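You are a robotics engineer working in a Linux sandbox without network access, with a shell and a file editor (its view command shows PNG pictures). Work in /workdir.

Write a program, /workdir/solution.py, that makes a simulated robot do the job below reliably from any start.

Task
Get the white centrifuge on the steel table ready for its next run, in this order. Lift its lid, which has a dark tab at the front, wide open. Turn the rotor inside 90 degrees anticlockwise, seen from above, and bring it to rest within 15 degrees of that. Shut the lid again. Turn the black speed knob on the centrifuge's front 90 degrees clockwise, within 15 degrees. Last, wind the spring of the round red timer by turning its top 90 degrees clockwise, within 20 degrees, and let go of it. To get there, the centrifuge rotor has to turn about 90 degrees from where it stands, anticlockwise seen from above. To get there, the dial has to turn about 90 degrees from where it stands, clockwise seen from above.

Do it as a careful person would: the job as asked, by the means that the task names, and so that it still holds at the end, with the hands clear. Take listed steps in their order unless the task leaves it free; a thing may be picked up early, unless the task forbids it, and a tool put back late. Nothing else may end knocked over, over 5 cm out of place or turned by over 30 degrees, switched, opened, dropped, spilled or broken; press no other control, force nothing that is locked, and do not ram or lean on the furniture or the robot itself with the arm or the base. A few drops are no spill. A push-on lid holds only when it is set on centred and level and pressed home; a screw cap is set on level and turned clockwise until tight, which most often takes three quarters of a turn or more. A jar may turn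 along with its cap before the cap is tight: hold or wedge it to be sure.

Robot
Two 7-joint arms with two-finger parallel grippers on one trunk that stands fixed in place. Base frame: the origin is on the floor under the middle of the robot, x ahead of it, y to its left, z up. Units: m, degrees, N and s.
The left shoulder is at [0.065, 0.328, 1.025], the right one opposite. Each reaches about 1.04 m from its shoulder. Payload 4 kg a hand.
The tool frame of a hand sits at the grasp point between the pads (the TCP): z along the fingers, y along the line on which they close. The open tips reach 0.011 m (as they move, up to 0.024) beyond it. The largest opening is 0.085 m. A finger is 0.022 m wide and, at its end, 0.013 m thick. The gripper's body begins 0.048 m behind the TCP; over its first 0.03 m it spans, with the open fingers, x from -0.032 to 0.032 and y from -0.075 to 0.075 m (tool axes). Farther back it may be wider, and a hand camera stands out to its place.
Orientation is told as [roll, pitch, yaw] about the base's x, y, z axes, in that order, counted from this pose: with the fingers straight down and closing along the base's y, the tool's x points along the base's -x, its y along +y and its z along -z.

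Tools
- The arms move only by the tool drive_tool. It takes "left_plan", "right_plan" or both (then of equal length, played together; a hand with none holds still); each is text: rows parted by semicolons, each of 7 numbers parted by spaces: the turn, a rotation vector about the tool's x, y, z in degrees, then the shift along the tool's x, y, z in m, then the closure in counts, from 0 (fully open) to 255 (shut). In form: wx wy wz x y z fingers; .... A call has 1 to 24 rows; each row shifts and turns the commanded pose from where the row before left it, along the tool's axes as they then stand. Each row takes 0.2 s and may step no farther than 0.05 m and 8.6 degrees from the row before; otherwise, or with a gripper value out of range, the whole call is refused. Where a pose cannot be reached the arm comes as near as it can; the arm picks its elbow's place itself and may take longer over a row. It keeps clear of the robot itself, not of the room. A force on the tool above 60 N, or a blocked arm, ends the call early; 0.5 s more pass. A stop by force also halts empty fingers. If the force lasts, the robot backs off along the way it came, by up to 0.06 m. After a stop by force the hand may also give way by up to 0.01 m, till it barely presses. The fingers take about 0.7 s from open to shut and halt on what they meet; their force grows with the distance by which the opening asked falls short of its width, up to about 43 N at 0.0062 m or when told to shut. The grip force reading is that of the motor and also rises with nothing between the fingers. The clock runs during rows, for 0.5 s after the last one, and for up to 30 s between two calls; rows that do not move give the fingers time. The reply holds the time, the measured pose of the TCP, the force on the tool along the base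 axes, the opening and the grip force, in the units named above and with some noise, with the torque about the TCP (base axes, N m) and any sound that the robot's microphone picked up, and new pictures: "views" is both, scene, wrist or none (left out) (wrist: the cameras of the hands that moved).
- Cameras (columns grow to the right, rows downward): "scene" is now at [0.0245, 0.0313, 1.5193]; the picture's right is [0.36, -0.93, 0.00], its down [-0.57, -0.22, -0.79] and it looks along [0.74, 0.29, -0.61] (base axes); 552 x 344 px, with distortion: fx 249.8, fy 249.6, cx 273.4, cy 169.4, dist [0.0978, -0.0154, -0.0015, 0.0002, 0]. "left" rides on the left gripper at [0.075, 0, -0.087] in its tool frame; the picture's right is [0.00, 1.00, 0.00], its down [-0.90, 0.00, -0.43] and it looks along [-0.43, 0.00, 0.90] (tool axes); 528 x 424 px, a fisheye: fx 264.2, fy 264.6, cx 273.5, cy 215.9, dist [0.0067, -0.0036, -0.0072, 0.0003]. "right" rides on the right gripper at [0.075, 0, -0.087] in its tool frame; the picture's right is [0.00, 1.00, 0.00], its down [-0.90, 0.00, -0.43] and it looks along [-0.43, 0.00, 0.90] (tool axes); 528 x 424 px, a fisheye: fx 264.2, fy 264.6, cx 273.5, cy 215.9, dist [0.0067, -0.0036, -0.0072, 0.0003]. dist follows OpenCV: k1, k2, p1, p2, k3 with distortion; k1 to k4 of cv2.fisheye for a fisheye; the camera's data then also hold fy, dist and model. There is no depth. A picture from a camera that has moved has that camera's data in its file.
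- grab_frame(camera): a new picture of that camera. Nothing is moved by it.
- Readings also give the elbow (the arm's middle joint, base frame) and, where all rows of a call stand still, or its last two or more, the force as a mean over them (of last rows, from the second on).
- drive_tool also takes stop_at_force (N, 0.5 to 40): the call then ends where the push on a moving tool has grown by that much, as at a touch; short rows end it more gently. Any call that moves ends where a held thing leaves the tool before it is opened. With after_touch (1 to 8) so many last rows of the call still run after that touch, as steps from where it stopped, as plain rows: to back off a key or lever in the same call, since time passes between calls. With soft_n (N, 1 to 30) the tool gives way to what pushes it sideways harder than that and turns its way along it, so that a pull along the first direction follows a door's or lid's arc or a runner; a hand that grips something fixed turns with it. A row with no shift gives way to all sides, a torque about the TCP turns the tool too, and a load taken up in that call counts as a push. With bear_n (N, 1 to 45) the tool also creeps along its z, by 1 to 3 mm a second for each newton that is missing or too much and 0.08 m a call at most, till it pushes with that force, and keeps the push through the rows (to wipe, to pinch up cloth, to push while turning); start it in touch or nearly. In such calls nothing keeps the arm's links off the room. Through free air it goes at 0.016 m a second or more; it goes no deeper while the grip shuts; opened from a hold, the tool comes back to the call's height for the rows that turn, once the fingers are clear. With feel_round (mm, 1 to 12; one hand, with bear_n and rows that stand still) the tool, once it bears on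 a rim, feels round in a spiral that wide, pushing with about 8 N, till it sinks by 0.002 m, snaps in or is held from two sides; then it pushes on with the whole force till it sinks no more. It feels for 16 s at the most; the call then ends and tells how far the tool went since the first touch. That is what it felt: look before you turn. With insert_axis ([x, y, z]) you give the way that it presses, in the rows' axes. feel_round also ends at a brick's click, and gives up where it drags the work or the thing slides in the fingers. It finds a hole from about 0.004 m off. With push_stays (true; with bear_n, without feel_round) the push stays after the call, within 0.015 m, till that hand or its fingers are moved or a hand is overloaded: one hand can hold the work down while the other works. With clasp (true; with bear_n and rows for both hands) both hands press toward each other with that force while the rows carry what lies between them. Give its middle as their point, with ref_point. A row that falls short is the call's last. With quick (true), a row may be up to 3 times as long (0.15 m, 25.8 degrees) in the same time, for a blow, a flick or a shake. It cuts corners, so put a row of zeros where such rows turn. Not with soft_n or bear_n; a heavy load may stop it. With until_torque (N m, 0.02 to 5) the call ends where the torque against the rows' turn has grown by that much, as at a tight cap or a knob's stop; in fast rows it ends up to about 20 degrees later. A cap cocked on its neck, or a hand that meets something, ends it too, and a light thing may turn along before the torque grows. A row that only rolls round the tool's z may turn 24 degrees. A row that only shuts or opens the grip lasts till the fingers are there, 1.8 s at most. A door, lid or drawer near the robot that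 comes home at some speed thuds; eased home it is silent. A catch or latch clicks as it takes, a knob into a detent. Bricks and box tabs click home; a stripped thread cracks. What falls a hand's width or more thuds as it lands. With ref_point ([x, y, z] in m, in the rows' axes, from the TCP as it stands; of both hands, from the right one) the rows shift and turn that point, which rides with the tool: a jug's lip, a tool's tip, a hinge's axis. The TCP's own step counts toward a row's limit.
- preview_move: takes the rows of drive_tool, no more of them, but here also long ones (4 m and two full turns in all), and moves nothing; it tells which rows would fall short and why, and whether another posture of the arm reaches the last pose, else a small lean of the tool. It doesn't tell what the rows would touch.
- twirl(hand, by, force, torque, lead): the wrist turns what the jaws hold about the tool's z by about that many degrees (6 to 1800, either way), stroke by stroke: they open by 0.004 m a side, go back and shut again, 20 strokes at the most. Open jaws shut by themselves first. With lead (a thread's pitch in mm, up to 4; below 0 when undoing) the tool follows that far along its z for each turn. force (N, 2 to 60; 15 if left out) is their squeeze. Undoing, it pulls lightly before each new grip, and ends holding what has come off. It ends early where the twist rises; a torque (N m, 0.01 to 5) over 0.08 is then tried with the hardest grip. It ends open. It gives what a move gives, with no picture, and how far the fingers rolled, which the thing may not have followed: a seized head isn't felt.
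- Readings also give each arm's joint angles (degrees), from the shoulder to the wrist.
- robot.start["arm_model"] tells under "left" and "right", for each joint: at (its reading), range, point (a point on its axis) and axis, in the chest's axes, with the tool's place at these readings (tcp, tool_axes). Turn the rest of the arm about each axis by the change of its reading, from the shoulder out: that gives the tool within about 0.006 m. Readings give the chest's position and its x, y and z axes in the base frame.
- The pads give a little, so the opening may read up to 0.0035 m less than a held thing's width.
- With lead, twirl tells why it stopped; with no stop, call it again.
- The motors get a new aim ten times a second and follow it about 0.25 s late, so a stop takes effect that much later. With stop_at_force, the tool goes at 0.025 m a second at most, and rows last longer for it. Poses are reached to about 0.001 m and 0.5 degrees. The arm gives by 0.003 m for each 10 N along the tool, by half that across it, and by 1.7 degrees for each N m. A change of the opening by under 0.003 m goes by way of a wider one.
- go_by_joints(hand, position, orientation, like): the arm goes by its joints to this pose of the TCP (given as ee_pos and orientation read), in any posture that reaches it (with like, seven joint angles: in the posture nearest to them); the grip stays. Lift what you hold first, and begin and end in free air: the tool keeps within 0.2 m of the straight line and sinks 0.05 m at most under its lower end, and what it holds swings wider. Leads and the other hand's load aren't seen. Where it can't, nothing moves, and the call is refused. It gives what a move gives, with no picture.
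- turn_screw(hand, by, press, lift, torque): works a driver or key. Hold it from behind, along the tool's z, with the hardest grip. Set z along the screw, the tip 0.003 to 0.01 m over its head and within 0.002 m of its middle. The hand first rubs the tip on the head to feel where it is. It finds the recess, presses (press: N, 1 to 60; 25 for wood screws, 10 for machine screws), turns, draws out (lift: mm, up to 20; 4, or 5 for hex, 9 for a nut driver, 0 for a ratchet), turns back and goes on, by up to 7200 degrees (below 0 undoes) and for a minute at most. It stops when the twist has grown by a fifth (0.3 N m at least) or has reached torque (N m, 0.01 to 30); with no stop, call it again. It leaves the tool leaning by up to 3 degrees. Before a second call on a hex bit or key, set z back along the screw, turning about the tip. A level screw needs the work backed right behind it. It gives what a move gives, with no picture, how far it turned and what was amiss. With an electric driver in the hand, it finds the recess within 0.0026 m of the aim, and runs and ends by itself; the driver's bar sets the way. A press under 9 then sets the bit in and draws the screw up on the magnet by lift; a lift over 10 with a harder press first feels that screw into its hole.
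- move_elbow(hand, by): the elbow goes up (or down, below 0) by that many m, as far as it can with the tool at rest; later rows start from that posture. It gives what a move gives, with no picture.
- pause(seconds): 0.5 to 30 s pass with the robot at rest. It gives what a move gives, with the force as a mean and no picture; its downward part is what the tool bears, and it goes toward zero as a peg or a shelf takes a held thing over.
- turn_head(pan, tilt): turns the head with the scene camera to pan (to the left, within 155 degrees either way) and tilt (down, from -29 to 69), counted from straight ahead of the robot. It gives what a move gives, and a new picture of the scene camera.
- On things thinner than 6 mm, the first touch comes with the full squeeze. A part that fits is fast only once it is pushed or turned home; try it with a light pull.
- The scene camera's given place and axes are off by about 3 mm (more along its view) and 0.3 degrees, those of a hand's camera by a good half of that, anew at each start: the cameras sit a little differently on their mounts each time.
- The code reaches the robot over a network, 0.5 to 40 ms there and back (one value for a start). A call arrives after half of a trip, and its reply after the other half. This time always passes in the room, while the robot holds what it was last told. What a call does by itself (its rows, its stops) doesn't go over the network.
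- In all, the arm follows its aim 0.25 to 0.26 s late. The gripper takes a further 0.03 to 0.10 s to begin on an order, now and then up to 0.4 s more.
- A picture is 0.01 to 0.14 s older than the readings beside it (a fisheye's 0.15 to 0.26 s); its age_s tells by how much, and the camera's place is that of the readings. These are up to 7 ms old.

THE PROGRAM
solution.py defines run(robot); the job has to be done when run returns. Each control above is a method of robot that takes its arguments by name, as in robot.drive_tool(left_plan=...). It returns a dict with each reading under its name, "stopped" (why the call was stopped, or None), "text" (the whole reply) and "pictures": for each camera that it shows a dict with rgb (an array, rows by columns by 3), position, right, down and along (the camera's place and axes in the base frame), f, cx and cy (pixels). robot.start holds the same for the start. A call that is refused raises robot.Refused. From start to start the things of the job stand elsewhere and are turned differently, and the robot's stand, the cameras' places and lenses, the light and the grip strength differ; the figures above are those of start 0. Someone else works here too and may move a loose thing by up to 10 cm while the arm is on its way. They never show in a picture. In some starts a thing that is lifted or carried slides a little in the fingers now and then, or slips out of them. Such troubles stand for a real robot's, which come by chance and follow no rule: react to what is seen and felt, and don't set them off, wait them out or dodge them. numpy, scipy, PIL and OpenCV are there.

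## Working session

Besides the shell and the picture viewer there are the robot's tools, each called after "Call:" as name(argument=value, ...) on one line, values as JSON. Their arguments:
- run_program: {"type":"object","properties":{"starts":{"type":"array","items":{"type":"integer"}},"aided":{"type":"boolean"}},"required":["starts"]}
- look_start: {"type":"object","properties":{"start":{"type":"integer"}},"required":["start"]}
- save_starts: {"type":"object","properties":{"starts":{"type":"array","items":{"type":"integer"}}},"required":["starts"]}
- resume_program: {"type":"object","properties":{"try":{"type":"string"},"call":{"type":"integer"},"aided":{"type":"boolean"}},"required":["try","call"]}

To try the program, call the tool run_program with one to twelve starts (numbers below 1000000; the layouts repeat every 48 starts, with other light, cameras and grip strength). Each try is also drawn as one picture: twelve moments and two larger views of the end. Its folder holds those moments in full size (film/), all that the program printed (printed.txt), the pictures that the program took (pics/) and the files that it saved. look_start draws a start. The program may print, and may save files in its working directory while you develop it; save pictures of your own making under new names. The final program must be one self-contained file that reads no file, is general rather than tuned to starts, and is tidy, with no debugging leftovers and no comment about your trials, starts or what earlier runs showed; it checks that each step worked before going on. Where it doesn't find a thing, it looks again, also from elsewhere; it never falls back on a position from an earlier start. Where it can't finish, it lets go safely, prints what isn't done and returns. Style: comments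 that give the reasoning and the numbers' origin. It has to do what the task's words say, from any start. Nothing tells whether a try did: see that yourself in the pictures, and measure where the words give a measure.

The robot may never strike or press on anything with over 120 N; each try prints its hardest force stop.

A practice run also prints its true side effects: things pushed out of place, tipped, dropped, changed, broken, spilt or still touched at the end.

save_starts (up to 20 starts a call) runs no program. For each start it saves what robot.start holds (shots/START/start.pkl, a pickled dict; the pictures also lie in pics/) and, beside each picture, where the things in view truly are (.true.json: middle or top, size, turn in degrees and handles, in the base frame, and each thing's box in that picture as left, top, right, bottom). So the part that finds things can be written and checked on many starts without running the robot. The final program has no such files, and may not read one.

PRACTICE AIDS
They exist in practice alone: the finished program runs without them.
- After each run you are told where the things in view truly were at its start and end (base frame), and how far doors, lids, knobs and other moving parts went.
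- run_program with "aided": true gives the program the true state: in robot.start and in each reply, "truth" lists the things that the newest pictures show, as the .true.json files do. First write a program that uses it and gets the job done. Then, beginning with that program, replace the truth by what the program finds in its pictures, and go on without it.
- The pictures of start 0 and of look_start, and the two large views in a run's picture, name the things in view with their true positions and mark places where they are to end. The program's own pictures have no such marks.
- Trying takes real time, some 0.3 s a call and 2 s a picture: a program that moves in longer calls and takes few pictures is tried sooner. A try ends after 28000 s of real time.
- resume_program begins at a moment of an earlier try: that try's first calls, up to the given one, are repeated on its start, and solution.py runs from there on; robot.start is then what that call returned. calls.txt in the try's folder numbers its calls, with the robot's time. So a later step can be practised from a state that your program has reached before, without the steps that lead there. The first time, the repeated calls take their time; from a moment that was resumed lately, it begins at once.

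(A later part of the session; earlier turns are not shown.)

```bash
cd /workdir/dev && cat p1_geom.py p2_model.py
```

```text
import contextlib
import functools
import itertools
import warnings

import cv2
import numpy as np
from scipy import ndimage, optimize
from scipy.spatial.transform import Rotation

X, Y, Z = np.eye(3)


class Trouble(Exception):
    """A step that cannot be carried on as planned."""


# ---------------------------------------------------------------- geometry

TOOL_DOWN = np.diag([-1.0, 1.0, -1.0])  # the tool's axes at orientation [0, 0, 0]


def unit(v):
    v = np.asarray(v, float)
    return v / np.linalg.norm(v, axis=-1, keepdims=True)


def pose(axes=np.eye(3), place=(0, 0, 0)):
    m = np.eye(4)
    m[:3, :3], m[:3, 3] = axes, place
    return m


def shift(by):
    return pose(place=by)


def turn(axis, degrees, through=(0, 0, 0)):
    """The turn about an axis through a point, as a 4 x 4 matrix."""
    r = Rotation.from_rotvec(unit(axis) * np.radians(degrees)).as_matrix()
    return pose(r, np.asarray(through) - r @ np.asarray(through, float))


def apply(m, points):
    return np.asarray(points, float) @ m[:3, :3].T + m[:3, 3]


def tool_pose(place, fingers, camera_side):
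    """The tool with its z along `fingers` and its x (the camera's side) toward `camera_side`."""
    z = unit(fingers)
    x = unit(camera_side - z * (z @ camera_side))
    return pose(np.column_stack([x, np.cross(z, x), z]), place)


def back(tool, by):
    """The tool drawn back along its fingers."""
    return tool @ shift([0, 0, -by])


def steps(a, b, metres, degrees):
    """Poses on the straight way from a (left out) to b, no farther apart than given."""
    w = Rotation.from_matrix(a[:3, :3].T @ b[:3, :3]).as_rotvec()
    d = b[:3, 3] - a[:3, 3]
    n = max(1, int(np.ceil(max(np.linalg.norm(d) / metres, np.degrees(np.linalg.norm(w)) / degrees) - 1e-6)))
    return [pose(a[:3, :3] @ Rotation.from_rotvec(w * k / n).as_matrix(), a[:3, 3] + d * k / n)
            for k in range(1, n + 1)]


def distance(a, b):
    return np.linalg.norm(a[:3, 3] - b[:3, 3])


def wrap(angle, period=360.0):
    return (angle + period / 2) % period - period / 2


# ---------------------------------------------------------------- sizes
# The centrifuge's frame: origin on the table under its middle, x to the right of someone who
# faces it, y toward its back, z up. The sizes are those of the machine and of the timer, measured
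# in close hand-camera pictures.

BODY = np.array([0.120, 0.143, 0.164])   # half width, half depth, height of the rim
LID_TOP = 0.190
HINGE = np.array([0.0, 0.137, 0.164])
LID_OPEN = 100.0                         # the hinge's stop, degrees
TAB_LOW, TAB_HIGH = np.array([-0.035, -0.157, 0.168]), np.array([0.035, -0.143, 0.174])
KNOB = np.array([0.030, -0.158, 0.032])  # the middle of the knob's face
KNOB_RADIUS = 0.0115
WELL = np.array([0.083, 0.105])         # half width and half depth of the rotor's well
ROTOR_TOP, NUT_TOP, NUT_RADIUS = 0.120, 0.132, 0.012
TIMER_RADIUS, TIMER_TOP = 0.033, 0.062

# Room to keep out of, as boxes in that frame: the table, the wall behind it, and the part of the
# bench that the balance (case, then keypad) and the glassware beyond it take up.
KEEP_OUT = [([-0.25, -0.30, -0.90], [1.60, 0.35, 0.00]), ([-3.00, 0.31, -0.90], [3.00, 1.00, 2.00]),
            ([0.435, -0.06, 0.00], [0.68, 0.21, 0.32]), ([0.44, -0.16, 0.00], [0.665, -0.06, 0.085]),
            ([0.73, -0.25, 0.00], [1.60, 0.31, 0.20])]

# The robot's own fixed parts in the base frame: cross beam, mast, head, the arms' feet.
TRUNK = [([-0.10, -0.47, 0.00], [0.17, 0.47, 0.75]), ([-0.10, -0.04, 0.00], [-0.02, 0.04, 1.50]),
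         ([-0.12, -0.10, 1.47], [0.06, 0.10, 1.63]),
         ([0.01, 0.28, 0.00], [0.11, 0.38, 1.08]), ([0.01, -0.38, 0.00], [0.11, -0.28, 1.08])]

OPEN = 0.085


def lid_turn(degrees):
    return turn(X, -degrees, HINGE)


def tip_reach(width):
    """How far the finger tips reach beyond the TCP: they swing on 57 mm links, 11 mm when open
    and 24 mm when shut."""
    return 0.024 - 0.057 + np.sqrt(0.057 ** 2 - (width / 2 - 0.006) ** 2)


def box_skin(low, high, spacing):
    grid = [np.linspace(a, b, int(np.ceil((b - a) / spacing)) + 1) for a, b in zip(low, high)]
    points = np.stack(np.meshgrid(*grid), axis=-1).reshape(-1, 3)
    return points[(np.isclose(points, low) | np.isclose(points, high)).any(axis=1)]


def finger_boxes(width):
    """Both fingers in the tool frame, each as its end piece and the link behind it."""
    tip, half = tip_reach(width), width / 2
    one = np.array([[[-0.011, half, tip - 0.038], [0.011, half + 0.013, tip]],
                    [[-0.016, half, tip - 0.060], [0.016, min(half + 0.038, 0.075), tip - 0.036]]])
    return [*one, *np.sort(one * [1, -1, 1], axis=1)]


@functools.lru_cache(None)
def hand_skin(width, spacing):
    """Points on the hand in the tool frame, from its data sheet and from pictures of it."""
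    rest = [([-0.016, -0.075, -0.097], [0.016, 0.075, -0.034]),   # knuckles: wide at any opening
            ([-0.032, -0.043, -0.105], [0.032, 0.043, -0.048]),   # palm
            ([-0.055, -0.020, -0.123], [-0.030, 0.020, -0.086]),  # cable box
            ([0.055, -0.022, -0.125], [0.098, 0.022, -0.085]),    # camera
            ([0.030, -0.048, -0.176], [0.085, 0.048, -0.137])]    # housing behind the camera
    collar = [(0.039 * np.cos(a), 0.039 * np.sin(a), z) for a in np.arange(0, 2 * np.pi, spacing / 0.039)
              for z in (-0.105, -0.125, -0.145)]
    return np.vstack([collar] + [box_skin(*box, spacing) for box in finger_boxes(width) + rest])


def box_gap(points, low, high):
    """Distance from a box; below zero inside it."""
    d = np.abs(points - np.add(low, high) / 2) - np.subtract(high, low) / 2
    a, b, c = d[..., 0], d[..., 1], d[..., 2]
    outside = np.sqrt(np.maximum(a, 0) ** 2 + np.maximum(b, 0) ** 2 + np.maximum(c, 0) ** 2)
    return outside + np.minimum(np.maximum(np.maximum(a, b), c), 0)


class Bench:
    """What is known of the bench: the centrifuge's frame, its lid's angle and the timer's place."""

    def __init__(self, frame):
        self.frame = self.home = frame  # KEEP_OUT stays with `home` if the machine is moved
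        self.lid = 0.0
        self.timer = None  # base frame

    def refine(self, frame):
        """Take over a better measure of the frame."""
        self.home = frame @ np.linalg.inv(self.frame) @ self.home
        self.frame = frame

    def follow(self, seen, error):
        """Take over a frame that puts the machine's corners farther off than a picture can err, for
        then it has been moved over the table. Gives whether it has."""
        seen = shift(Z * (self.frame[2, 3] - seen[2, 3])) @ seen
        corners = BODY * [[1, 1, 0], [1, -1, 0], [-1, 1, 0], [-1, -1, 0]]
        moved = np.linalg.norm(apply(seen, corners) - apply(self.frame, corners), axis=1).max() > error
        if moved:
            self.frame = seen
        return moved

    def local(self, points):
        return apply(np.linalg.inv(self.frame), points)

    def on_table(self, point):
        return box_gap(apply(np.linalg.inv(self.home), point), *KEEP_OUT[0]) < 0.04

    def gap(self, points, lid=None, without=()):
        """Distance of base-frame points from everything but the parts named in `without`."""
        p, in_room = self.local(points), apply(np.linalg.inv(self.home), points)
        gaps = [box_gap(in_room, *box) for box in KEEP_OUT]
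        if "body" not in without:
            well = box_gap(p, [*-WELL, ROTOR_TOP], [*WELL, 1.0])
            gaps.append(np.maximum(box_gap(p, BODY * [-1, -1, 0], BODY), -well))
        if "nut" not in without:
            gaps.append(box_gap(p, [-NUT_RADIUS, -NUT_RADIUS, 0], [NUT_RADIUS, NUT_RADIUS, NUT_TOP]))
        if "knob" not in without:
            gaps.append(box_gap(p, KNOB - [KNOB_RADIUS, 0, KNOB_RADIUS], KNOB + [KNOB_RADIUS, 0.02, KNOB_RADIUS]))
        on_lid = apply(lid_turn(-(self.lid if lid is None else lid)), p)
        if "lid" not in without:
            gaps.append(box_gap(on_lid, BODY * [-1, -1, 1], [BODY[0], BODY[1], LID_TOP]))
        if "tab" not in without:
            gaps.append(box_gap(on_lid, TAB_LOW, TAB_HIGH))
        if self.timer is not None and "timer" not in without:
            d = p - self.local(self.timer)
            out, up = np.hypot(d[..., 0], d[..., 1]) - TIMER_RADIUS, p[..., 2] - TIMER_TOP
            gaps.append(np.hypot(np.maximum(out, 0), np.maximum(up, 0)) + np.minimum(np.maximum(out, up), 0))
        return np.min(gaps, axis=0)

    def hand_room(self, poses, width, lid=None, without=()):
        """The least gap of the hand at these poses. The finger tips are meant to come close to
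        things, so they are let off by up to 15 mm."""
        skin, poses = hand_skin(width, 0.014), np.array(poses)
        let_off = np.interp(tip_reach(width) - skin[:, 2], [0.015, 0.045], [0.015, 0.0])
        return (self.gap(skin @ poses[:, :3, :3].transpose(0, 2, 1) + poses[:, None, :3, 3], lid, without)
                + let_off).min()
```

```bash
cd /workdir/dev && cat p3_arm.py p4_move.py
```

```text
# ---------------------------------------------------------------- the arms

class Arm:
    """Kinematics of one arm in the base frame, for many joint vectors (radians) at once."""

    def __init__(self, start, side):
        model = start["arm_model"][side]
        chest = pose(np.array(start["chest axes"]).T, start["chest position"])
        self.at = np.radians(model["at"])
        self.low, self.high = np.radians(model["range"]).T
        self.points = apply(chest, model["point"])
        self.axes = unit(model["axis"]) @ chest[:3, :3].T
        axes = Rotation.from_matrix(np.array(model["tool_axes"]).T).as_matrix()
        self.tool = chest @ pose(axes, model["tcp"])
        self.cross = np.array([np.cross(np.eye(3), a) for a in self.axes])
        self.shoulder = self.points[1]

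    def chain(self, q):
        """The joints' points and axes, and the tool's pose."""
        n = len(q)
        r, t = np.tile(np.eye(3), (n, 1, 1)), np.zeros((n, 3))
        points, axes = np.empty((n, 7, 3)), np.empty((n, 7, 3))
        for j, k in enumerate(self.cross):
            points[:, j], axes[:, j] = r @ self.points[j] + t, r @ self.axes[j]
            a = (q[:, j] - self.at[j])[:, None, None]
            r = r @ (np.eye(3) + np.sin(a) * k + (1 - np.cos(a)) * (k @ k))
            t = points[:, j] - r @ self.points[j]
        tool = np.tile(np.eye(4), (n, 1, 1))
        tool[:, :3, :3], tool[:, :3, 3] = r @ self.tool[:3, :3], r @ self.tool[:3, 3] + t
        return points, axes, tool

    def solve(self, q, target, rounds, spare=np.radians(6)):
        """Damped least squares from q to the target poses. Gives the joints and whether they arrive."""
        for k in range(rounds + 1):
            points, axes, tool = self.chain(q)
            twist = Rotation.from_matrix(target[..., :3, :3] @ tool[:, :3, :3].transpose(0, 2, 1)).as_rotvec()
            error = np.hstack([target[..., :3, 3] - tool[:, :3, 3], 0.3 * twist])
            if k == rounds:
                return q, np.linalg.norm(error, axis=1) < 0.002
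            jt = np.concatenate([np.cross(axes, tool[:, None, :3, 3] - points), 0.3 * axes], axis=2)
            step = (jt @ np.linalg.solve(jt.transpose(0, 2, 1) @ jt + 2e-4 * np.eye(6), error[..., None]))[..., 0]
            step *= np.minimum(1, 0.5 / (np.abs(step).max(axis=1, keepdims=True) + 1e-9))
            q = np.clip(q + step, self.low + spare, self.high - spare)

    def links(self, points, tool):
        """Balls (centres, radii) over the arm from the middle of the upper arm to the flange."""
        elbow, wrist = points[:, 3], points[:, 5]
        flange = tool[:, :3, 3] - 0.16 * tool[:, :3, 2]
        balls = [(self.shoulder + (elbow - self.shoulder) * s, r) for s, r in
                 ((0.3, 0.06), (0.5, 0.052), (0.7, 0.058), (0.85, 0.066), (1.0, 0.072))]
        balls += [(elbow + (wrist - elbow) * s, r) for s, r in
                  ((0.2, 0.064), (0.4, 0.052), (0.6, 0.048), (0.8, 0.054), (1.0, 0.058))]
        balls += [(wrist + (flange - wrist) * s, r) for s, r in ((0.33, 0.054), (0.66, 0.046), (1.0, 0.044))]
        return np.stack([b[0] for b in balls], axis=1), np.array([b[1] for b in balls])


def find_route(start, goal, free, low, high, rng):
    """Corners of a joint-space path on which free(q) holds (RRT-Connect, then shortened), or None."""
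    def line(a, b):
        return np.linspace(a, b, int(np.linalg.norm(b - a) / 0.04) + 2)  # steps of some 25 mm at the hand

    def grow(tree, toward):
        near = int(np.argmin(np.linalg.norm(np.array([node[-1] for node in tree]) - toward, axis=1)))
        way = line(tree[near][-1], toward)
        ok = free(way)
        reached = len(way) - 1 if ok.all() else int(np.argmin(ok)) // 2
        if reached:
            tree.append(tree[near] + [way[reached]])
        return reached > 0, ok.all()

    if free(line(start, goal)).all():
        return [start, goal]
    trees = [[start]], [[goal]]
    for k in range(400):
        a, b = trees[k % 2], trees[1 - k % 2]
        sample = start + (goal - start) * rng.uniform() + rng.normal(0, 0.3 + k / 200, 7)
        if grow(a, np.clip(sample, low, high))[0] and grow(b, a[-1][-1])[1]:
            break
    else:
        return None
    path = np.array(trees[0][-1] + trees[1][-1][-2::-1])
    for _ in range(30):
        along = np.r_[0, np.cumsum(np.linalg.norm(np.diff(path, axis=0), axis=1))]
        s, t = np.sort(rng.uniform(0, along[-1], 2))
        a, b = (np.array([np.interp(v, along, joint) for joint in path.T]) for v in (s, t))
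        if free(line(a, b)).all():
            path = np.vstack([path[along < s], a, b, path[along > t]])
    corners = [0]
    while corners[-1] < len(path) - 1:
        i = corners[-1]
        corners.append(next(j for j in range(len(path) - 1, i, -1)
                            if j == i + 1 or free(line(path[i], path[j])).all()))
    return list(path[corners])


class Hand:
    """One arm with its gripper and camera. Poses are in the base frame."""

    def __init__(self, rig, side):
        self.rig, self.side = rig, side
        self.arm = Arm(rig.robot.start, side)
        self.aim = self.pose()  # the commanded pose, from which the rows count
        self.width = OPEN
        self.home = self.joints()

    def read(self, name):
        return np.array(self.rig.reply[f"{self.side}_{name}"], float)

    def joints(self):
        return np.radians(self.read("joint angles"))

    def pose(self):
        return pose(Rotation.from_euler("xyz", self.read("orientation"), degrees=True).as_matrix() @ TOOL_DOWN,
                    self.read("ee_pos"))

    def other(self):
        return next(h for h in self.rig.hands if h is not self)

    def balls(self, q):
        """Balls over the links and, generously, over the hand."""
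        points, _, tool = self.arm.chain(q)
        centres, radii = self.arm.links(points, tool)
        hand = np.array([[0, 0, -0.03], [0.03, 0, -0.11]]) @ tool[:, :3, :3].transpose(0, 2, 1) + tool[:, None, :3, 3]
        return np.concatenate([centres, hand], axis=1), np.r_[radii, 0.08, 0.08], tool

    def hides(self, eye, rays, own):
        """Which rays from the eye this arm blocks; for its own camera, the fingers and the palm do."""
        if not own:
            centres, radii, _ = self.balls(self.joints()[None])
            reach = centres[0] - eye
            return (rays @ reach.T > np.sqrt(np.maximum((reach ** 2).sum(axis=1) - radii ** 2, 0))).any(axis=-1)
        tool = self.pose()
        eye, rays = (eye - tool[:3, 3]) @ tool[:3, :3], rays @ tool[:3, :3] + 1e-9
        hidden = rays @ unit([-0.046, 0, -0.059]) > 0  # beyond the plane through the camera and the knuckles
        for low, high in finger_boxes(float(self.read("grip_width"))):
            enter, leave = np.sort([(low - 0.003 - eye) / rays, (high + 0.003 - eye) / rays], axis=0)
            hidden |= enter.max(axis=-1) < leave.min(axis=-1)
        return hidden

    def gaps(self, q, lid=None):
        """For each joint vector: the room that the links have, the room to the other arm, and the
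        tool's pose."""
        centres, radii, tool = self.balls(q)
        room = (self.rig.bench.gap(centres[:, :-2], lid) - radii[:-2]).min(axis=1)
        for box in TRUNK:
            room = np.minimum(room, (box_gap(centres[:, 2:], *box) - radii[2:]).min(axis=1))
        folded = np.linalg.norm(centres[:, -2:, None] - centres[:, None, :4], axis=-1) - radii[-2:, None] - radii[:4]
        # go_by_joints takes no posture whose elbow hangs under the line from shoulder to wrist.
        elbow, line = centres[:, 4] - self.arm.shoulder, unit(centres[:, 9] - self.arm.shoulder)
        raised = (unit(np.cross(line, elbow)) * unit(np.cross(line, Z))).sum(axis=1)
        room = np.minimum(room, np.maximum(0.2 * (raised - 0.12), 0.003))
        theirs, their_radii, _ = self.other().balls(self.other().joints()[None])
        apart = np.linalg.norm(centres[:, :, None] - theirs[0], axis=-1) - radii[:, None] - their_radii
        return np.minimum(room, folded.min(axis=(1, 2))), apart.min(axis=(1, 2)), tool

    def plan(self, way):
        """The rows that lead through these poses, under the name that drive_tool wants."""
        rows = []
        for a, b in zip(way, way[1:]):
            d = np.linalg.inv(a) @ b
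            w = np.degrees(Rotation.from_matrix(d[:3, :3]).as_rotvec())
            rows.append("%.3f %.3f %.3f %.5f %.5f %.5f %d" % (*w, *d[:3, 3], round(255 * (1 - self.width / OPEN))))
        return {self.side + "_plan": "; ".join(rows)}

    def reaches(self, way):
        """Whether the robot's own controller, which picks the elbow's place, can follow the way."""
        picks = np.unique(np.linspace(0, len(way) - 1, 24).round().astype(int))
        reply = self.rig.call("preview_move", **self.plan([self.aim] + [way[i] for i in picks]))
        return "fall short" not in reply["text"]

    def drive(self, targets, width=None, speed=0.12, spin=35.0, rest=0, **options):
        """Go through the poses on straight lines (m/s, degrees/s), then stand for `rest` rows.
        Gives True if it arrived, and False if a stop that `options` asked for ended it."""
        self.width = self.width if width is None else width
        way = [self.aim]
        for target in [targets] if isinstance(targets, np.ndarray) else targets:
            way += steps(way[-1], target, 0.2 * speed, 0.2 * spin)
        way += way[-1:] * rest
        for i in range(0, len(way) - 1, 24):
            part = way[i:i + 25]
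            reply = self.rig.call("drive_tool", views="none", **self.plan(part), **options)
            self.aim = part[-1]
            if reply["stopped"] or "out of reach" in reply["text"]:
                self.aim = self.pose()
                if reply["stopped"] and options and "passed its limit" not in reply["stopped"]:
                    return False
                raise Trouble(reply["stopped"] or f"the {self.side} arm fell short")
        return True

    def grip(self, width):
        self.drive(self.aim, width)

    def holds(self):
        """Whether something keeps the fingers from closing as far as they were told to."""
        return self.read("grip_width") > self.width + 0.0025

    def look(self):
        self.rig.call("pause", seconds=0.5)  # a fisheye's picture is up to 0.26 s old
        return self.rig.look(self.side)

    def route(self, goal):
        """A joint path to the goal, or None. The links keep 25 mm from the room and 55 mm from the other
        arm. The hand keeps 35 mm, and stays above the height of the timer, which may be moved at any time."""
        bench, skin, wanted = self.rig.bench, hand_skin(self.width, 0.03), [0.025, 0.055, 0.035, 0.02]

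        def room(q):
            links, apart, tool = self.gaps(q)
            points = skin @ tool[:, :3, :3].transpose(0, 2, 1) + tool[:, None, :3, 3]
            above = bench.local(points)[..., 2] - TIMER_TOP
            return np.column_stack([links, apart, bench.gap(points).min(axis=1), above.min(axis=1)])

        start = self.joints()
        ends = room(np.array([start, goal]))
        if (ends[1] < [0.004, 0.035, 0.005, 0.0]).any():
            return None

        def free(q):
            # Where an end of the path has less of a kind of room, the demand grows from there by 80 mm a radian.
            need = [e - 0.003 + 0.08 * np.abs(q - end).max(axis=1)[:, None] for e, end in zip(ends, (start, goal))]
            return (room(q) > np.minimum(np.minimum(*need), wanted)).all(axis=1)

        return find_route(start, goal, free, self.arm.low + 0.15, self.arm.high - 0.15, self.rig.rng)

    def travel(self, goal):
        """Go to a posture, in hops so short that go_by_joints has no other way to take. Should it
        still end in another posture, the route is planned anew. Gives whether the arm got there."""
        for _ in range(3):
            path = self.route(goal)
            if path is None:
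                return False
            hops = [q for a, b in zip(path, path[1:])
                    for q in np.linspace(a, b, int(np.abs(b - a).max() / np.radians(40)) + 2)[1:]]
            if all(self.hop(q) for q in hops):
                return True
        return False

    def hop(self, q):
        target = self.arm.chain(q[None])[2][0]
        angles = Rotation.from_matrix(target[:3, :3] @ TOOL_DOWN).as_euler("xyz", degrees=True)
        try:
            reply = self.rig.call("go_by_joints", hand=self.side, position=target[:3, 3].tolist(),
                                  orientation=angles.tolist(), like=np.degrees(q).tolist())
            self.aim = self.pose() if reply["stopped"] else target
            if reply["stopped"]:
                raise Trouble(reply["stopped"])
        except self.rig.robot.Refused:
            self.drive(list(self.arm.chain(np.linspace(self.joints(), q, 9)[1:])[2]))
        return np.abs(self.joints() - q).max() < np.radians(20)

    def postures(self, way, lids):
        """(cost, posture at the first pose, whether the other arm is in the way) for the postures from
        which the arm can follow the whole way, cheapest first. Cheap are: room at the joints' ends
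        and round the links, little joint motion on the way, and a short trip from where it is."""
        arm, now = self.arm, self.joints()
        seeds = np.vstack([now, now + self.rig.rng.normal(0, 0.5, (15, 7)),
                           self.rig.rng.uniform(arm.low, arm.high, (150, 7))])
        first, ok = arm.solve(np.clip(seeds, arm.low, arm.high), way[0], 20, np.radians(15))
        first = q = first[ok]
        least = np.full((len(q), 4), np.inf)
        for target, lid in zip(way, lids):
            if not len(q):
                return []
            before = q
            q, ok = arm.solve(q, target, 4)
            spare, jump = np.minimum(q - arm.low, arm.high - q).min(axis=1), np.abs(q - before).max(axis=1)
            room, apart, _ = self.gaps(q, lid)
            least = np.minimum(least, np.column_stack([spare, -jump, room, apart]))
            ok &= (room > 0.004) & (jump < 0.7)
            first, q, least = first[ok], q[ok], least[ok]
        spare, steady, room, apart = least.T
        crowded = apart < 0.09
        cost = (6 * np.maximum(0.45 - spare, 0) + 25 * np.maximum(0.06 - room, 0) + 6 * steady ** 2
                + 0.25 * np.linalg.norm(first - now, axis=1) + 0.3 * crowded)
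        return [(cost[i], first[i], crowded[i]) for i in np.argsort(cost)]

    def park(self):
        """Take the hand out to the robot's side, fingers down, clear of the bench and of the view."""
        out = np.sign(self.arm.shoulder[1])
        spots = [shift([x, out * 0.62, 1.18]) @ turn(Z, out * yaw) @ pose(TOOL_DOWN)
                 for x in (0.18, 0.30) for yaw in (0, 45, 90)]
        options = [Option([spot], 0) for spot in spots if self.rig.bench.hand_room([spot], OPEN) > 0.08]
        for _, _, _, postures in self.rig.choose(options, [self]):
            if self.travel(postures[0][1]):
                return


class Option:
    """One way to do a step: the poses that the tool goes through (base frame), the lid's angle at
    each, what it costs by itself, and whatever else the step wants to remember about it."""

    def __init__(self, poses, cost, lids=None, **details):
        self.way, self.lids, self.cost = [poses[0]], [lids[0] if lids else None], cost
        for k, target in enumerate(poses[1:], 1):
            more = steps(self.way[-1], target, 0.06, 15.0)
            self.way += more
            self.lids += [lids[k] if lids else None] * len(more)
        self.__dict__.update(details)


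class Rig:
    """The robot with its newest reply, its hands and what it knows of the bench."""

    def __init__(self, robot):
        self.robot, self.reply = robot, robot.start
        self.rng = np.random.default_rng(0)
        self.bench = None
        self.hands = [Hand(self, "left"), Hand(self, "right")]

    def call(self, name, **arguments):
        reply = getattr(self.robot, name)(**arguments)
        self.reply = {**self.reply, **reply}
        return reply

    def look(self, camera):
        picture = Picture(self, camera, self.call("grab_frame", camera=camera)["pictures"][camera])
        if self.bench is not None:
            self.note_timer(picture)
        return picture

    def note_timer(self, picture):
        """Someone may move the timer, so every picture is searched for it. From afar its place is only
        good to about 15 mm, so that replaces the known one only where it differs by more."""
        bench, place = self.bench, find_timer(picture, self.bench)
        if place is not None and (bench.timer is None or np.linalg.norm(place - picture.place) < 0.3
                                  or np.linalg.norm(place - bench.timer) > 0.02):
            bench.timer = np.array([*place[:2], bench.frame[2, 3]])

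    def choose(self, options, hands=None):
        """Plans (cost, hand, option, postures) for the options that an arm can follow, best first."""
        queue = []
        for option, hand in itertools.product(options, hands or self.hands):
            # The wrist lies 0.31 m behind the TCP, and can be 0.25 to 0.735 m from the shoulder.
            span = np.linalg.norm([m[:3, 3] - 0.31 * m[:3, 2] - hand.arm.shoulder for m in option.way], axis=1)
            if span.min() > 0.265 and span.max() < 0.722:
                strain = 20 * max(0.33 - span.min(), 0) + 20 * max(span.max() - 0.68, 0)
                queue.append((option.cost + strain, hand, option))
        # Some noise in the order keeps the first tries from being all alike.
        queue.sort(key=lambda entry: entry[0] + self.rng.uniform(0, 0.3))
        plans = []
        for tried, (cost, hand, option) in enumerate(queue):
            best = min((plan[0] for plan in plans), default=np.inf)
            if cost > best - 0.5 or tried > np.interp(best, [2.5, 5, 20], [24, 100, 400]):
                break
            found = hand.postures(option.way, option.lids)
            if found:
                plans.append((cost + found[0][0], hand, option, found[:3]))
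        return sorted(plans, key=lambda plan: plan[0])

    def begin(self, options, what, hands=None):
        """Choose among the options and bring that hand to the first pose. Gives (hand, option)."""
        for _, hand, option, postures in self.choose(options, hands)[:6]:
            if any(crowded for _, _, crowded in postures):
                hand.other().park()
            if any(hand.travel(goal) for _, goal, _ in postures) and hand.reaches(option.way):
                hand.drive(option.way[0])
                return hand, option
        raise Trouble(f"no arm has a clear way to {what}")
```

```bash
cd /workdir/dev && cat p5_see.py
```

```text
# ---------------------------------------------------------------- pictures

class Picture:
    """A camera's picture as `dark` and `red` (both larger where it is more so), NaN where the robot
    itself or the lens's rim is in the way."""

    def __init__(self, rig, camera, data):
        self.place, self.axes = np.array(data["position"]), np.array([data[k] for k in ("right", "down", "along")])
        self.centre, self.focal = np.array([data["cx"], data["cy"]]), np.array([data["f"], data["fy"]])
        self.dist, self.fisheye = np.array(data["dist"], float), data["model"] == "fisheye"
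        rgb = np.asarray(data["rgb"], np.float32)
        height, width = rgb.shape[:2]
        rays = self.rays(np.stack(np.meshgrid(np.arange(2, width, 4), np.arange(2, height, 4)), axis=-1))
        hidden = self.fisheye & (rays @ self.axes[2] < 0.53)
        for hand in rig.hands:
            hidden |= hand.hides(self.place, rays, hand.side == camera)
        blank = np.where(cv2.resize(hidden.astype(np.float32), (width, height)) > 0, np.nan, 0).astype(np.float32)
        # A logarithm and a ratio: neither depends on how bright the picture is.
        self.dark = blank - np.log(rgb.mean(axis=2) + 12)
        self.red = blank + (rgb[..., 0] - rgb[..., 1]) / (rgb[..., 0] + rgb[..., 1] + 24)

    def rays(self, pixels):
        undistort = cv2.fisheye.undistortPoints if self.fisheye else cv2.undistortPoints
        flat = undistort(((pixels - self.centre) / self.focal).reshape(-1, 1, 2), np.eye(3), self.dist)
        return unit(np.insert(flat.reshape(np.shape(pixels)), 2, 1, axis=-1) @ self.axes)

    def project(self, points):
        seen = (points - self.place) @ self.axes.T
        flat, k = seen[..., :2] / np.maximum(seen[..., 2:], 1e-3), self.dist
        r2 = np.minimum((flat ** 2).sum(axis=-1, keepdims=True) + 1e-12, 4 + 96 * self.fisheye)
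        if self.fisheye:
            angle = np.arctan(np.sqrt(r2))
            flat = flat * angle * np.polyval([*k[::-1], 1], angle ** 2) / np.sqrt(r2)
        else:
            tangential = k[[3, 2]] * r2 + 2 * flat * (flat @ k[[3, 2]])[..., None]
            flat = flat * np.polyval([k[4], k[1], k[0], 1], r2) + tangential
        return self.centre + self.focal * flat

    def sample(self, layer, pixels):
        return ndimage.map_coordinates(layer, [pixels[..., 1], pixels[..., 0]], order=1, cval=np.nan)

    def outline(self, corners):
        """Points on the outline of a convex thing, about 2 px apart, and its outward normals."""
        seen = (corners - self.place) @ self.axes.T
        if seen[:, 2].min() < 0.02:
            return np.zeros((0, 3)), np.zeros((0, 2))
        hull = corners[cv2.convexHull((1000 * seen[:, :2] / seen[:, 2:]).astype(np.float32), returnPoints=False)[:, 0]]
        hull = np.vstack([hull, hull[0]])
        along = np.r_[0, np.cumsum(np.linalg.norm(np.diff(self.project(hull), axis=0), axis=1))]
        at = np.linspace(0, along[-1], int(np.clip(along[-1] / 2, 12, 120)), endpoint=False)
        points, ahead = (np.column_stack([np.interp(at + d, along, v) for v in hull.T]) for d in (0, 0.2))
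        tangent = unit(self.project(ahead) - self.project(points) + 1e-9)
        return points, tangent[:, ::-1] * [1, -1]

    def edges(self, layer, pixels, normals, reach):
        """How far along each normal, within `reach` px, the layer falls most steeply, and by how much."""
        offsets = np.arange(-reach - 2, reach + 2.1, 0.5)
        profile = self.sample(layer, pixels[:, None] + offsets[:, None] * normals[:, None])
        fall = profile[:, :-4] - profile[:, 4:]  # over 2 px
        offsets, rows = offsets[2:-2], np.arange(len(pixels))
        best = 2 + np.argmax(np.nan_to_num(fall * np.exp(-0.5 * (offsets / reach) ** 2))[:, 2:-2], axis=1)
        near = best[:, None] + np.arange(-2, 3)
        weight = np.maximum(fall[rows[:, None], near] - 0.5 * fall[rows, best, None], 1e-6)
        return (weight * offsets[near]).sum(axis=1) / weight.sum(axis=1), fall[rows, best]


class Patch:
    """A convex part that is darker (or redder) than what lies round it: its corners, the side from
    which it can be seen, and some points on it and round it."""

    def __init__(self, corners, facing=None, on=(), around=(), layer="dark"):
        self.corners, self.facing, self.layer = np.array(corners, float), facing, layer
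        self.on, self.around = np.array(on, float), np.array(around, float)

    def faces(self, picture, frames):
        if self.facing is None:
            return True
        middle = frames[..., :3, :3] @ self.corners.mean(axis=0) + frames[..., :3, 3]
        return (unit(picture.place - middle) * (frames[..., :3, :3] @ self.facing)).sum(axis=-1) > 0.15

    def contrast(self, picture, frames):
        """For many frames: how much darker it is there than all round it; 0 where it can't be seen."""
        on, around = (picture.sample(picture.dark, picture.project(
            points @ frames[:, :3, :3].transpose(0, 2, 1) + frames[:, None, :3, 3])) for points in (self.on, self.around))
        gain = np.fmin.reduce(on, axis=1) - np.fmax.reduce(around, axis=1)
        return np.nan_to_num(np.clip(gain, -0.1, 0.5)) * self.faces(picture, frames)


def circle(radius, centre, u=X, v=Y, n=36):
    a = np.linspace(0, 2 * np.pi, n, endpoint=False)[:, None]
    return centre + radius * (np.cos(a) * u + np.sin(a) * v)


def corners_of(low, high):
    return np.array(list(itertools.product(*zip(low, high))))


def level_corners(x, y, height):
    return corners_of([-x, -y, height], [x, y, height])[::2]


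def fit_outlines(pictures, patches, frame, spread, reach=6):
    """Shift the frame, and turn it about z, till the patches' outlines lie on edges in the pictures.
    `spread` is how far off it may be (x, y, z in m, turn in rad). Gives the new frame and, for each
    patch, the share of its outline that is confirmed in its best picture."""
    def moved(change):
        return frame @ shift(change[:3]) @ turn(Z, np.degrees(change[3]))

    change, shares = np.zeros(4), np.zeros(len(patches))
    for reach in np.geomspace(reach, 2, 7):
        now, rows, misses = moved(change), [np.diag(1 / np.array(spread))], [-change / spread]
        shares[:] = 0
        for picture, (k, patch) in itertools.product(pictures, enumerate(patches)):
            points, normals = picture.outline(apply(now, patch.corners))
            if not len(points) or not patch.faces(picture, now):
                continue
            pixels = picture.project(points)
            offset, fall = picture.edges(getattr(picture, patch.layer), pixels, normals, reach)
            found = np.isfinite(offset) & (fall > 0.1)
            in_view = max(np.isfinite(offset).sum(), 0.5 * len(offset))
            shares[k] = max(shares[k], (found & (np.abs(offset) < 1.5)).sum() / in_view)
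            motions = [*now[:3, :3].T, np.cross(Z, points - now[:3, 3])]
            slopes = np.column_stack([((picture.project(points + 1e-4 * m) - pixels) * normals).sum(axis=1) / 1e-4
                                      for m in motions])
            weight = (1 / np.hypot(1, 3 * offset / reach))[found] / 2
            rows.append(slopes[found] * weight[:, None])
            misses.append(offset[found] * weight)
        change = change + np.linalg.lstsq(np.vstack(rows), np.concatenate(misses), rcond=None)[0]
    return moved(change), shares


# ---------------------------------------------------------------- finding the centrifuge

BENCH_HEIGHT = 0.9  # that of a standing bench; the search starts from it and the fit then measures it
# How far a fitted frame can be off, from the cameras' mounting errors and half a pixel: for a hand
# camera close by, and for any camera from afar.
NEAR_ERROR, FAR_ERROR = 0.012, 0.03

WINDOW = Patch(circle(0.0345, LID_TOP * Z), Z, circle(0.018, LID_TOP * Z, n=6), circle(0.052, LID_TOP * Z, n=10))
TAB = Patch(corners_of(TAB_LOW, TAB_HIGH), None, [[x, -0.152, 0.172] for x in (-0.022, 0, 0.022)],
            [[-0.056, -0.143, 0.178], [0.056, -0.143, 0.178], [0, -0.125, LID_TOP]])
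RAISED_TAB = Patch(apply(lid_turn(LID_OPEN), TAB.corners), None, apply(lid_turn(LID_OPEN), TAB.on),
                   apply(lid_turn(LID_OPEN), [[x, -0.12, HINGE[2]] for x in (-0.04, 0.04)]))
DISPLAY = Patch(corners_of([-0.0725, -0.143, 0.017], [-0.0115, -0.143, 0.045]), -Y,
                [[-0.063, -0.143, 0.031], [-0.053, -0.143, 0.031]], [[-0.09, -0.143, 0.05], [-0.04, -0.143, 0.075]])
KNOB_PATCH = Patch([*circle(KNOB_RADIUS, KNOB, X, Z), *circle(KNOB_RADIUS, KNOB + 0.015 * Y, X, Z)], -Y,
                   [KNOB + 0.006 * Y], [[0.03, -0.143, 0.085], [0.058, -0.143, 0.055]])
WELL_PATCH = Patch(level_corners(*WELL, 0.162), Z, level_corners(0.065, 0.085, 0.162), level_corners(0.1, 0.07, 0.162))
# With the lid shut and with it open; the first two of each are spots from which a search can start.
MACHINE = {0: [WINDOW, TAB, DISPLAY, KNOB_PATCH], LID_OPEN: [DISPLAY, KNOB_PATCH, WELL_PATCH, RAISED_TAB]}


def on_plane(picture, pixels, height):
    rays = picture.rays(pixels)
    return picture.place + rays * (height - picture.place[2]) / np.minimum(rays[..., 2:], -1e-3)


def dark_spots(picture, height):
    """Pixels of the spots, a few cm in size, that stand out most on a level plane within reach."""
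    grid = np.stack(np.meshgrid(np.arange(0, 1.2, 0.004), np.arange(-1, 1, 0.004), [height]), axis=-1)[:, :, 0]
    pixels = picture.project(grid)
    dark = picture.sample(picture.dark, pixels)
    valid = np.isfinite(dark).astype(np.float32)
    inner, outer = (ndimage.gaussian_filter(np.nan_to_num(dark), s) / (ndimage.gaussian_filter(valid, s) + 1e-6)
                    for s in (4, 10))
    stands_out = (inner - outer) * valid
    peaks = (stands_out == ndimage.maximum_filter(stands_out, 9)) & (stands_out > 0.08)
    return pixels[peaks][np.argsort(outer[peaks] - stands_out[peaks])[:12]]  # dark on bright comes first


def find_machine(pictures, lid, height):
    """The frame of the centrifuge with its lid at this angle, or None. Each dark spot is tried as one
    of its patches, at every heading; the best try has to be confirmed by three of the four."""
    headings = np.array([turn(Z, a) for a in range(0, 360, 4)])
    nudges = 0.006 * np.array(list(itertools.product((-1, 0, 1), (-1, 0, 1), (0,))))
    patches, tries = MACHINE[lid], []
    for picture, patch in itertools.product(pictures, patches[:2]):
        middle = patch.corners.mean(axis=0)
        for pixel in dark_spots(picture, height + middle[2]):
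            frames = np.tile(headings, (len(nudges), 1, 1, 1))
            frames[..., :3, 3] = (on_plane(picture, pixel, height + middle[2]) + nudges[:, None]
                                  - headings[:, :3, :3] @ middle)
            frames = frames.reshape(-1, 4, 4)
            frames = frames[patch.contrast(picture, frames) > 0.1]
            if len(frames):
                score = sum(p.contrast(view, frames) for view in pictures for p in patches)
                tries.append((score.max(), frames[np.argmax(score)]))
    for _, frame in sorted(tries, key=lambda entry: -entry[0])[:4]:
        frame, shares = fit_outlines(pictures, patches, frame, [0.02, 0.02, 0.006, 0.1], 10)
        contrasts = [max(p.contrast(view, frame[None])[0] for view in pictures) for p in patches]
        if ((shares > 0.7) & (np.array(contrasts) > 0.15)).sum() >= 3:
            return frame
    return None


def confirm(picture, patches, frame, what, within=0.02):
    """The frame as this picture shows it, if the first of the patches is about where it should be."""
    seen, shares = fit_outlines([picture], patches, frame, [0.006, 0.006, 0.004, 0.01], 12)
    middle = patches[0].corners.mean(axis=0)
    if shares[0] < 0.6 or np.linalg.norm(apply(seen, middle) - apply(frame, middle)) > within:
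        raise Trouble(f"{what} is not seen where it should be")
    return seen


# ---------------------------------------------------------------- finding the timer

TIMER_CAP = Patch(np.vstack([circle(r, z * Z) for r, z in ((0.031, 0.050), (0.029, 0.056), (0.026, 0.059))]), layer="red")


def find_timer(picture, bench):
    """The place of the timer on the table, or None: a red blob there whose outline is that of its cap."""
    count, _, stats, middles = cv2.connectedComponentsWithStats((picture.red > 0.22).astype(np.uint8))
    table = bench.frame[2, 3]
    for k in sorted(range(1, count), key=lambda k: -stats[k, cv2.CC_STAT_AREA])[:4]:
        place = on_plane(picture, middles[k], table + 0.056) - 0.056 * Z
        if bench.on_table(place):
            reach = 3 + 0.015 * picture.focal[0] / np.linalg.norm(place - picture.place)
            frame, shares = fit_outlines([picture], [TIMER_CAP], shift(place), [0.03, 0.03, 0.002, 0.01], reach)
            if shares[0] > 0.65:
                return frame[:3, 3]
    return None


# ---------------------------------------------------------------- how far a round part has turned

def unroll(picture, layer, frame, rings):
    """The layer along circles (radius, height) round the frame's z: a row each, a column per degree."""
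    points = np.array([circle(radius, height * Z, n=360) for radius, height in rings])
    return picture.sample(layer, picture.project(apply(frame, points)))


def marks_of(rows, finest, widest):
    """What stands out between two widths (degrees) along the rows, without the even shading."""
    valid = np.isfinite(rows)
    fine, wide = (ndimage.gaussian_filter1d(np.nan_to_num(rows), s, mode="wrap")
                  / (ndimage.gaussian_filter1d(valid * 1.0, s, mode="wrap") + 1e-6) for s in (finest, widest))
    return np.where(valid, fine - wide, np.nan)


def turn_between(before, after, rolled):
    """How far the marks have gone round while the hand rolled by so much. Unless they clearly show a
    slip or a knock, the part has followed the hand. Like marks correlate by over 0.6, others under 0.4."""
    def likeness(angle):
        a, b = np.roll(before, angle, axis=1), after
        both = np.isfinite(a + b)
        a, b = a[both], b[both]
        return a @ b / (np.linalg.norm(a) * np.linalg.norm(b) + 1e-9) * (both.mean() > 0.1)

    angles = round(rolled / 2) + np.arange(-26, 27)  # under the 60 degrees between the timer's numerals
    scores = np.array([likeness(a) for a in angles])
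    best, followed = np.argmax(scores), scores[np.abs(angles - rolled) < 6].max()
    if scores[best] > 0.55 and scores[best] == followed:
        return (angles[best] + rolled) / 2  # two measures that agree, each good to a degree or two
    if scores[best] > max(0.55, followed + 0.2):
        return float(angles[best])
    return rolled
```

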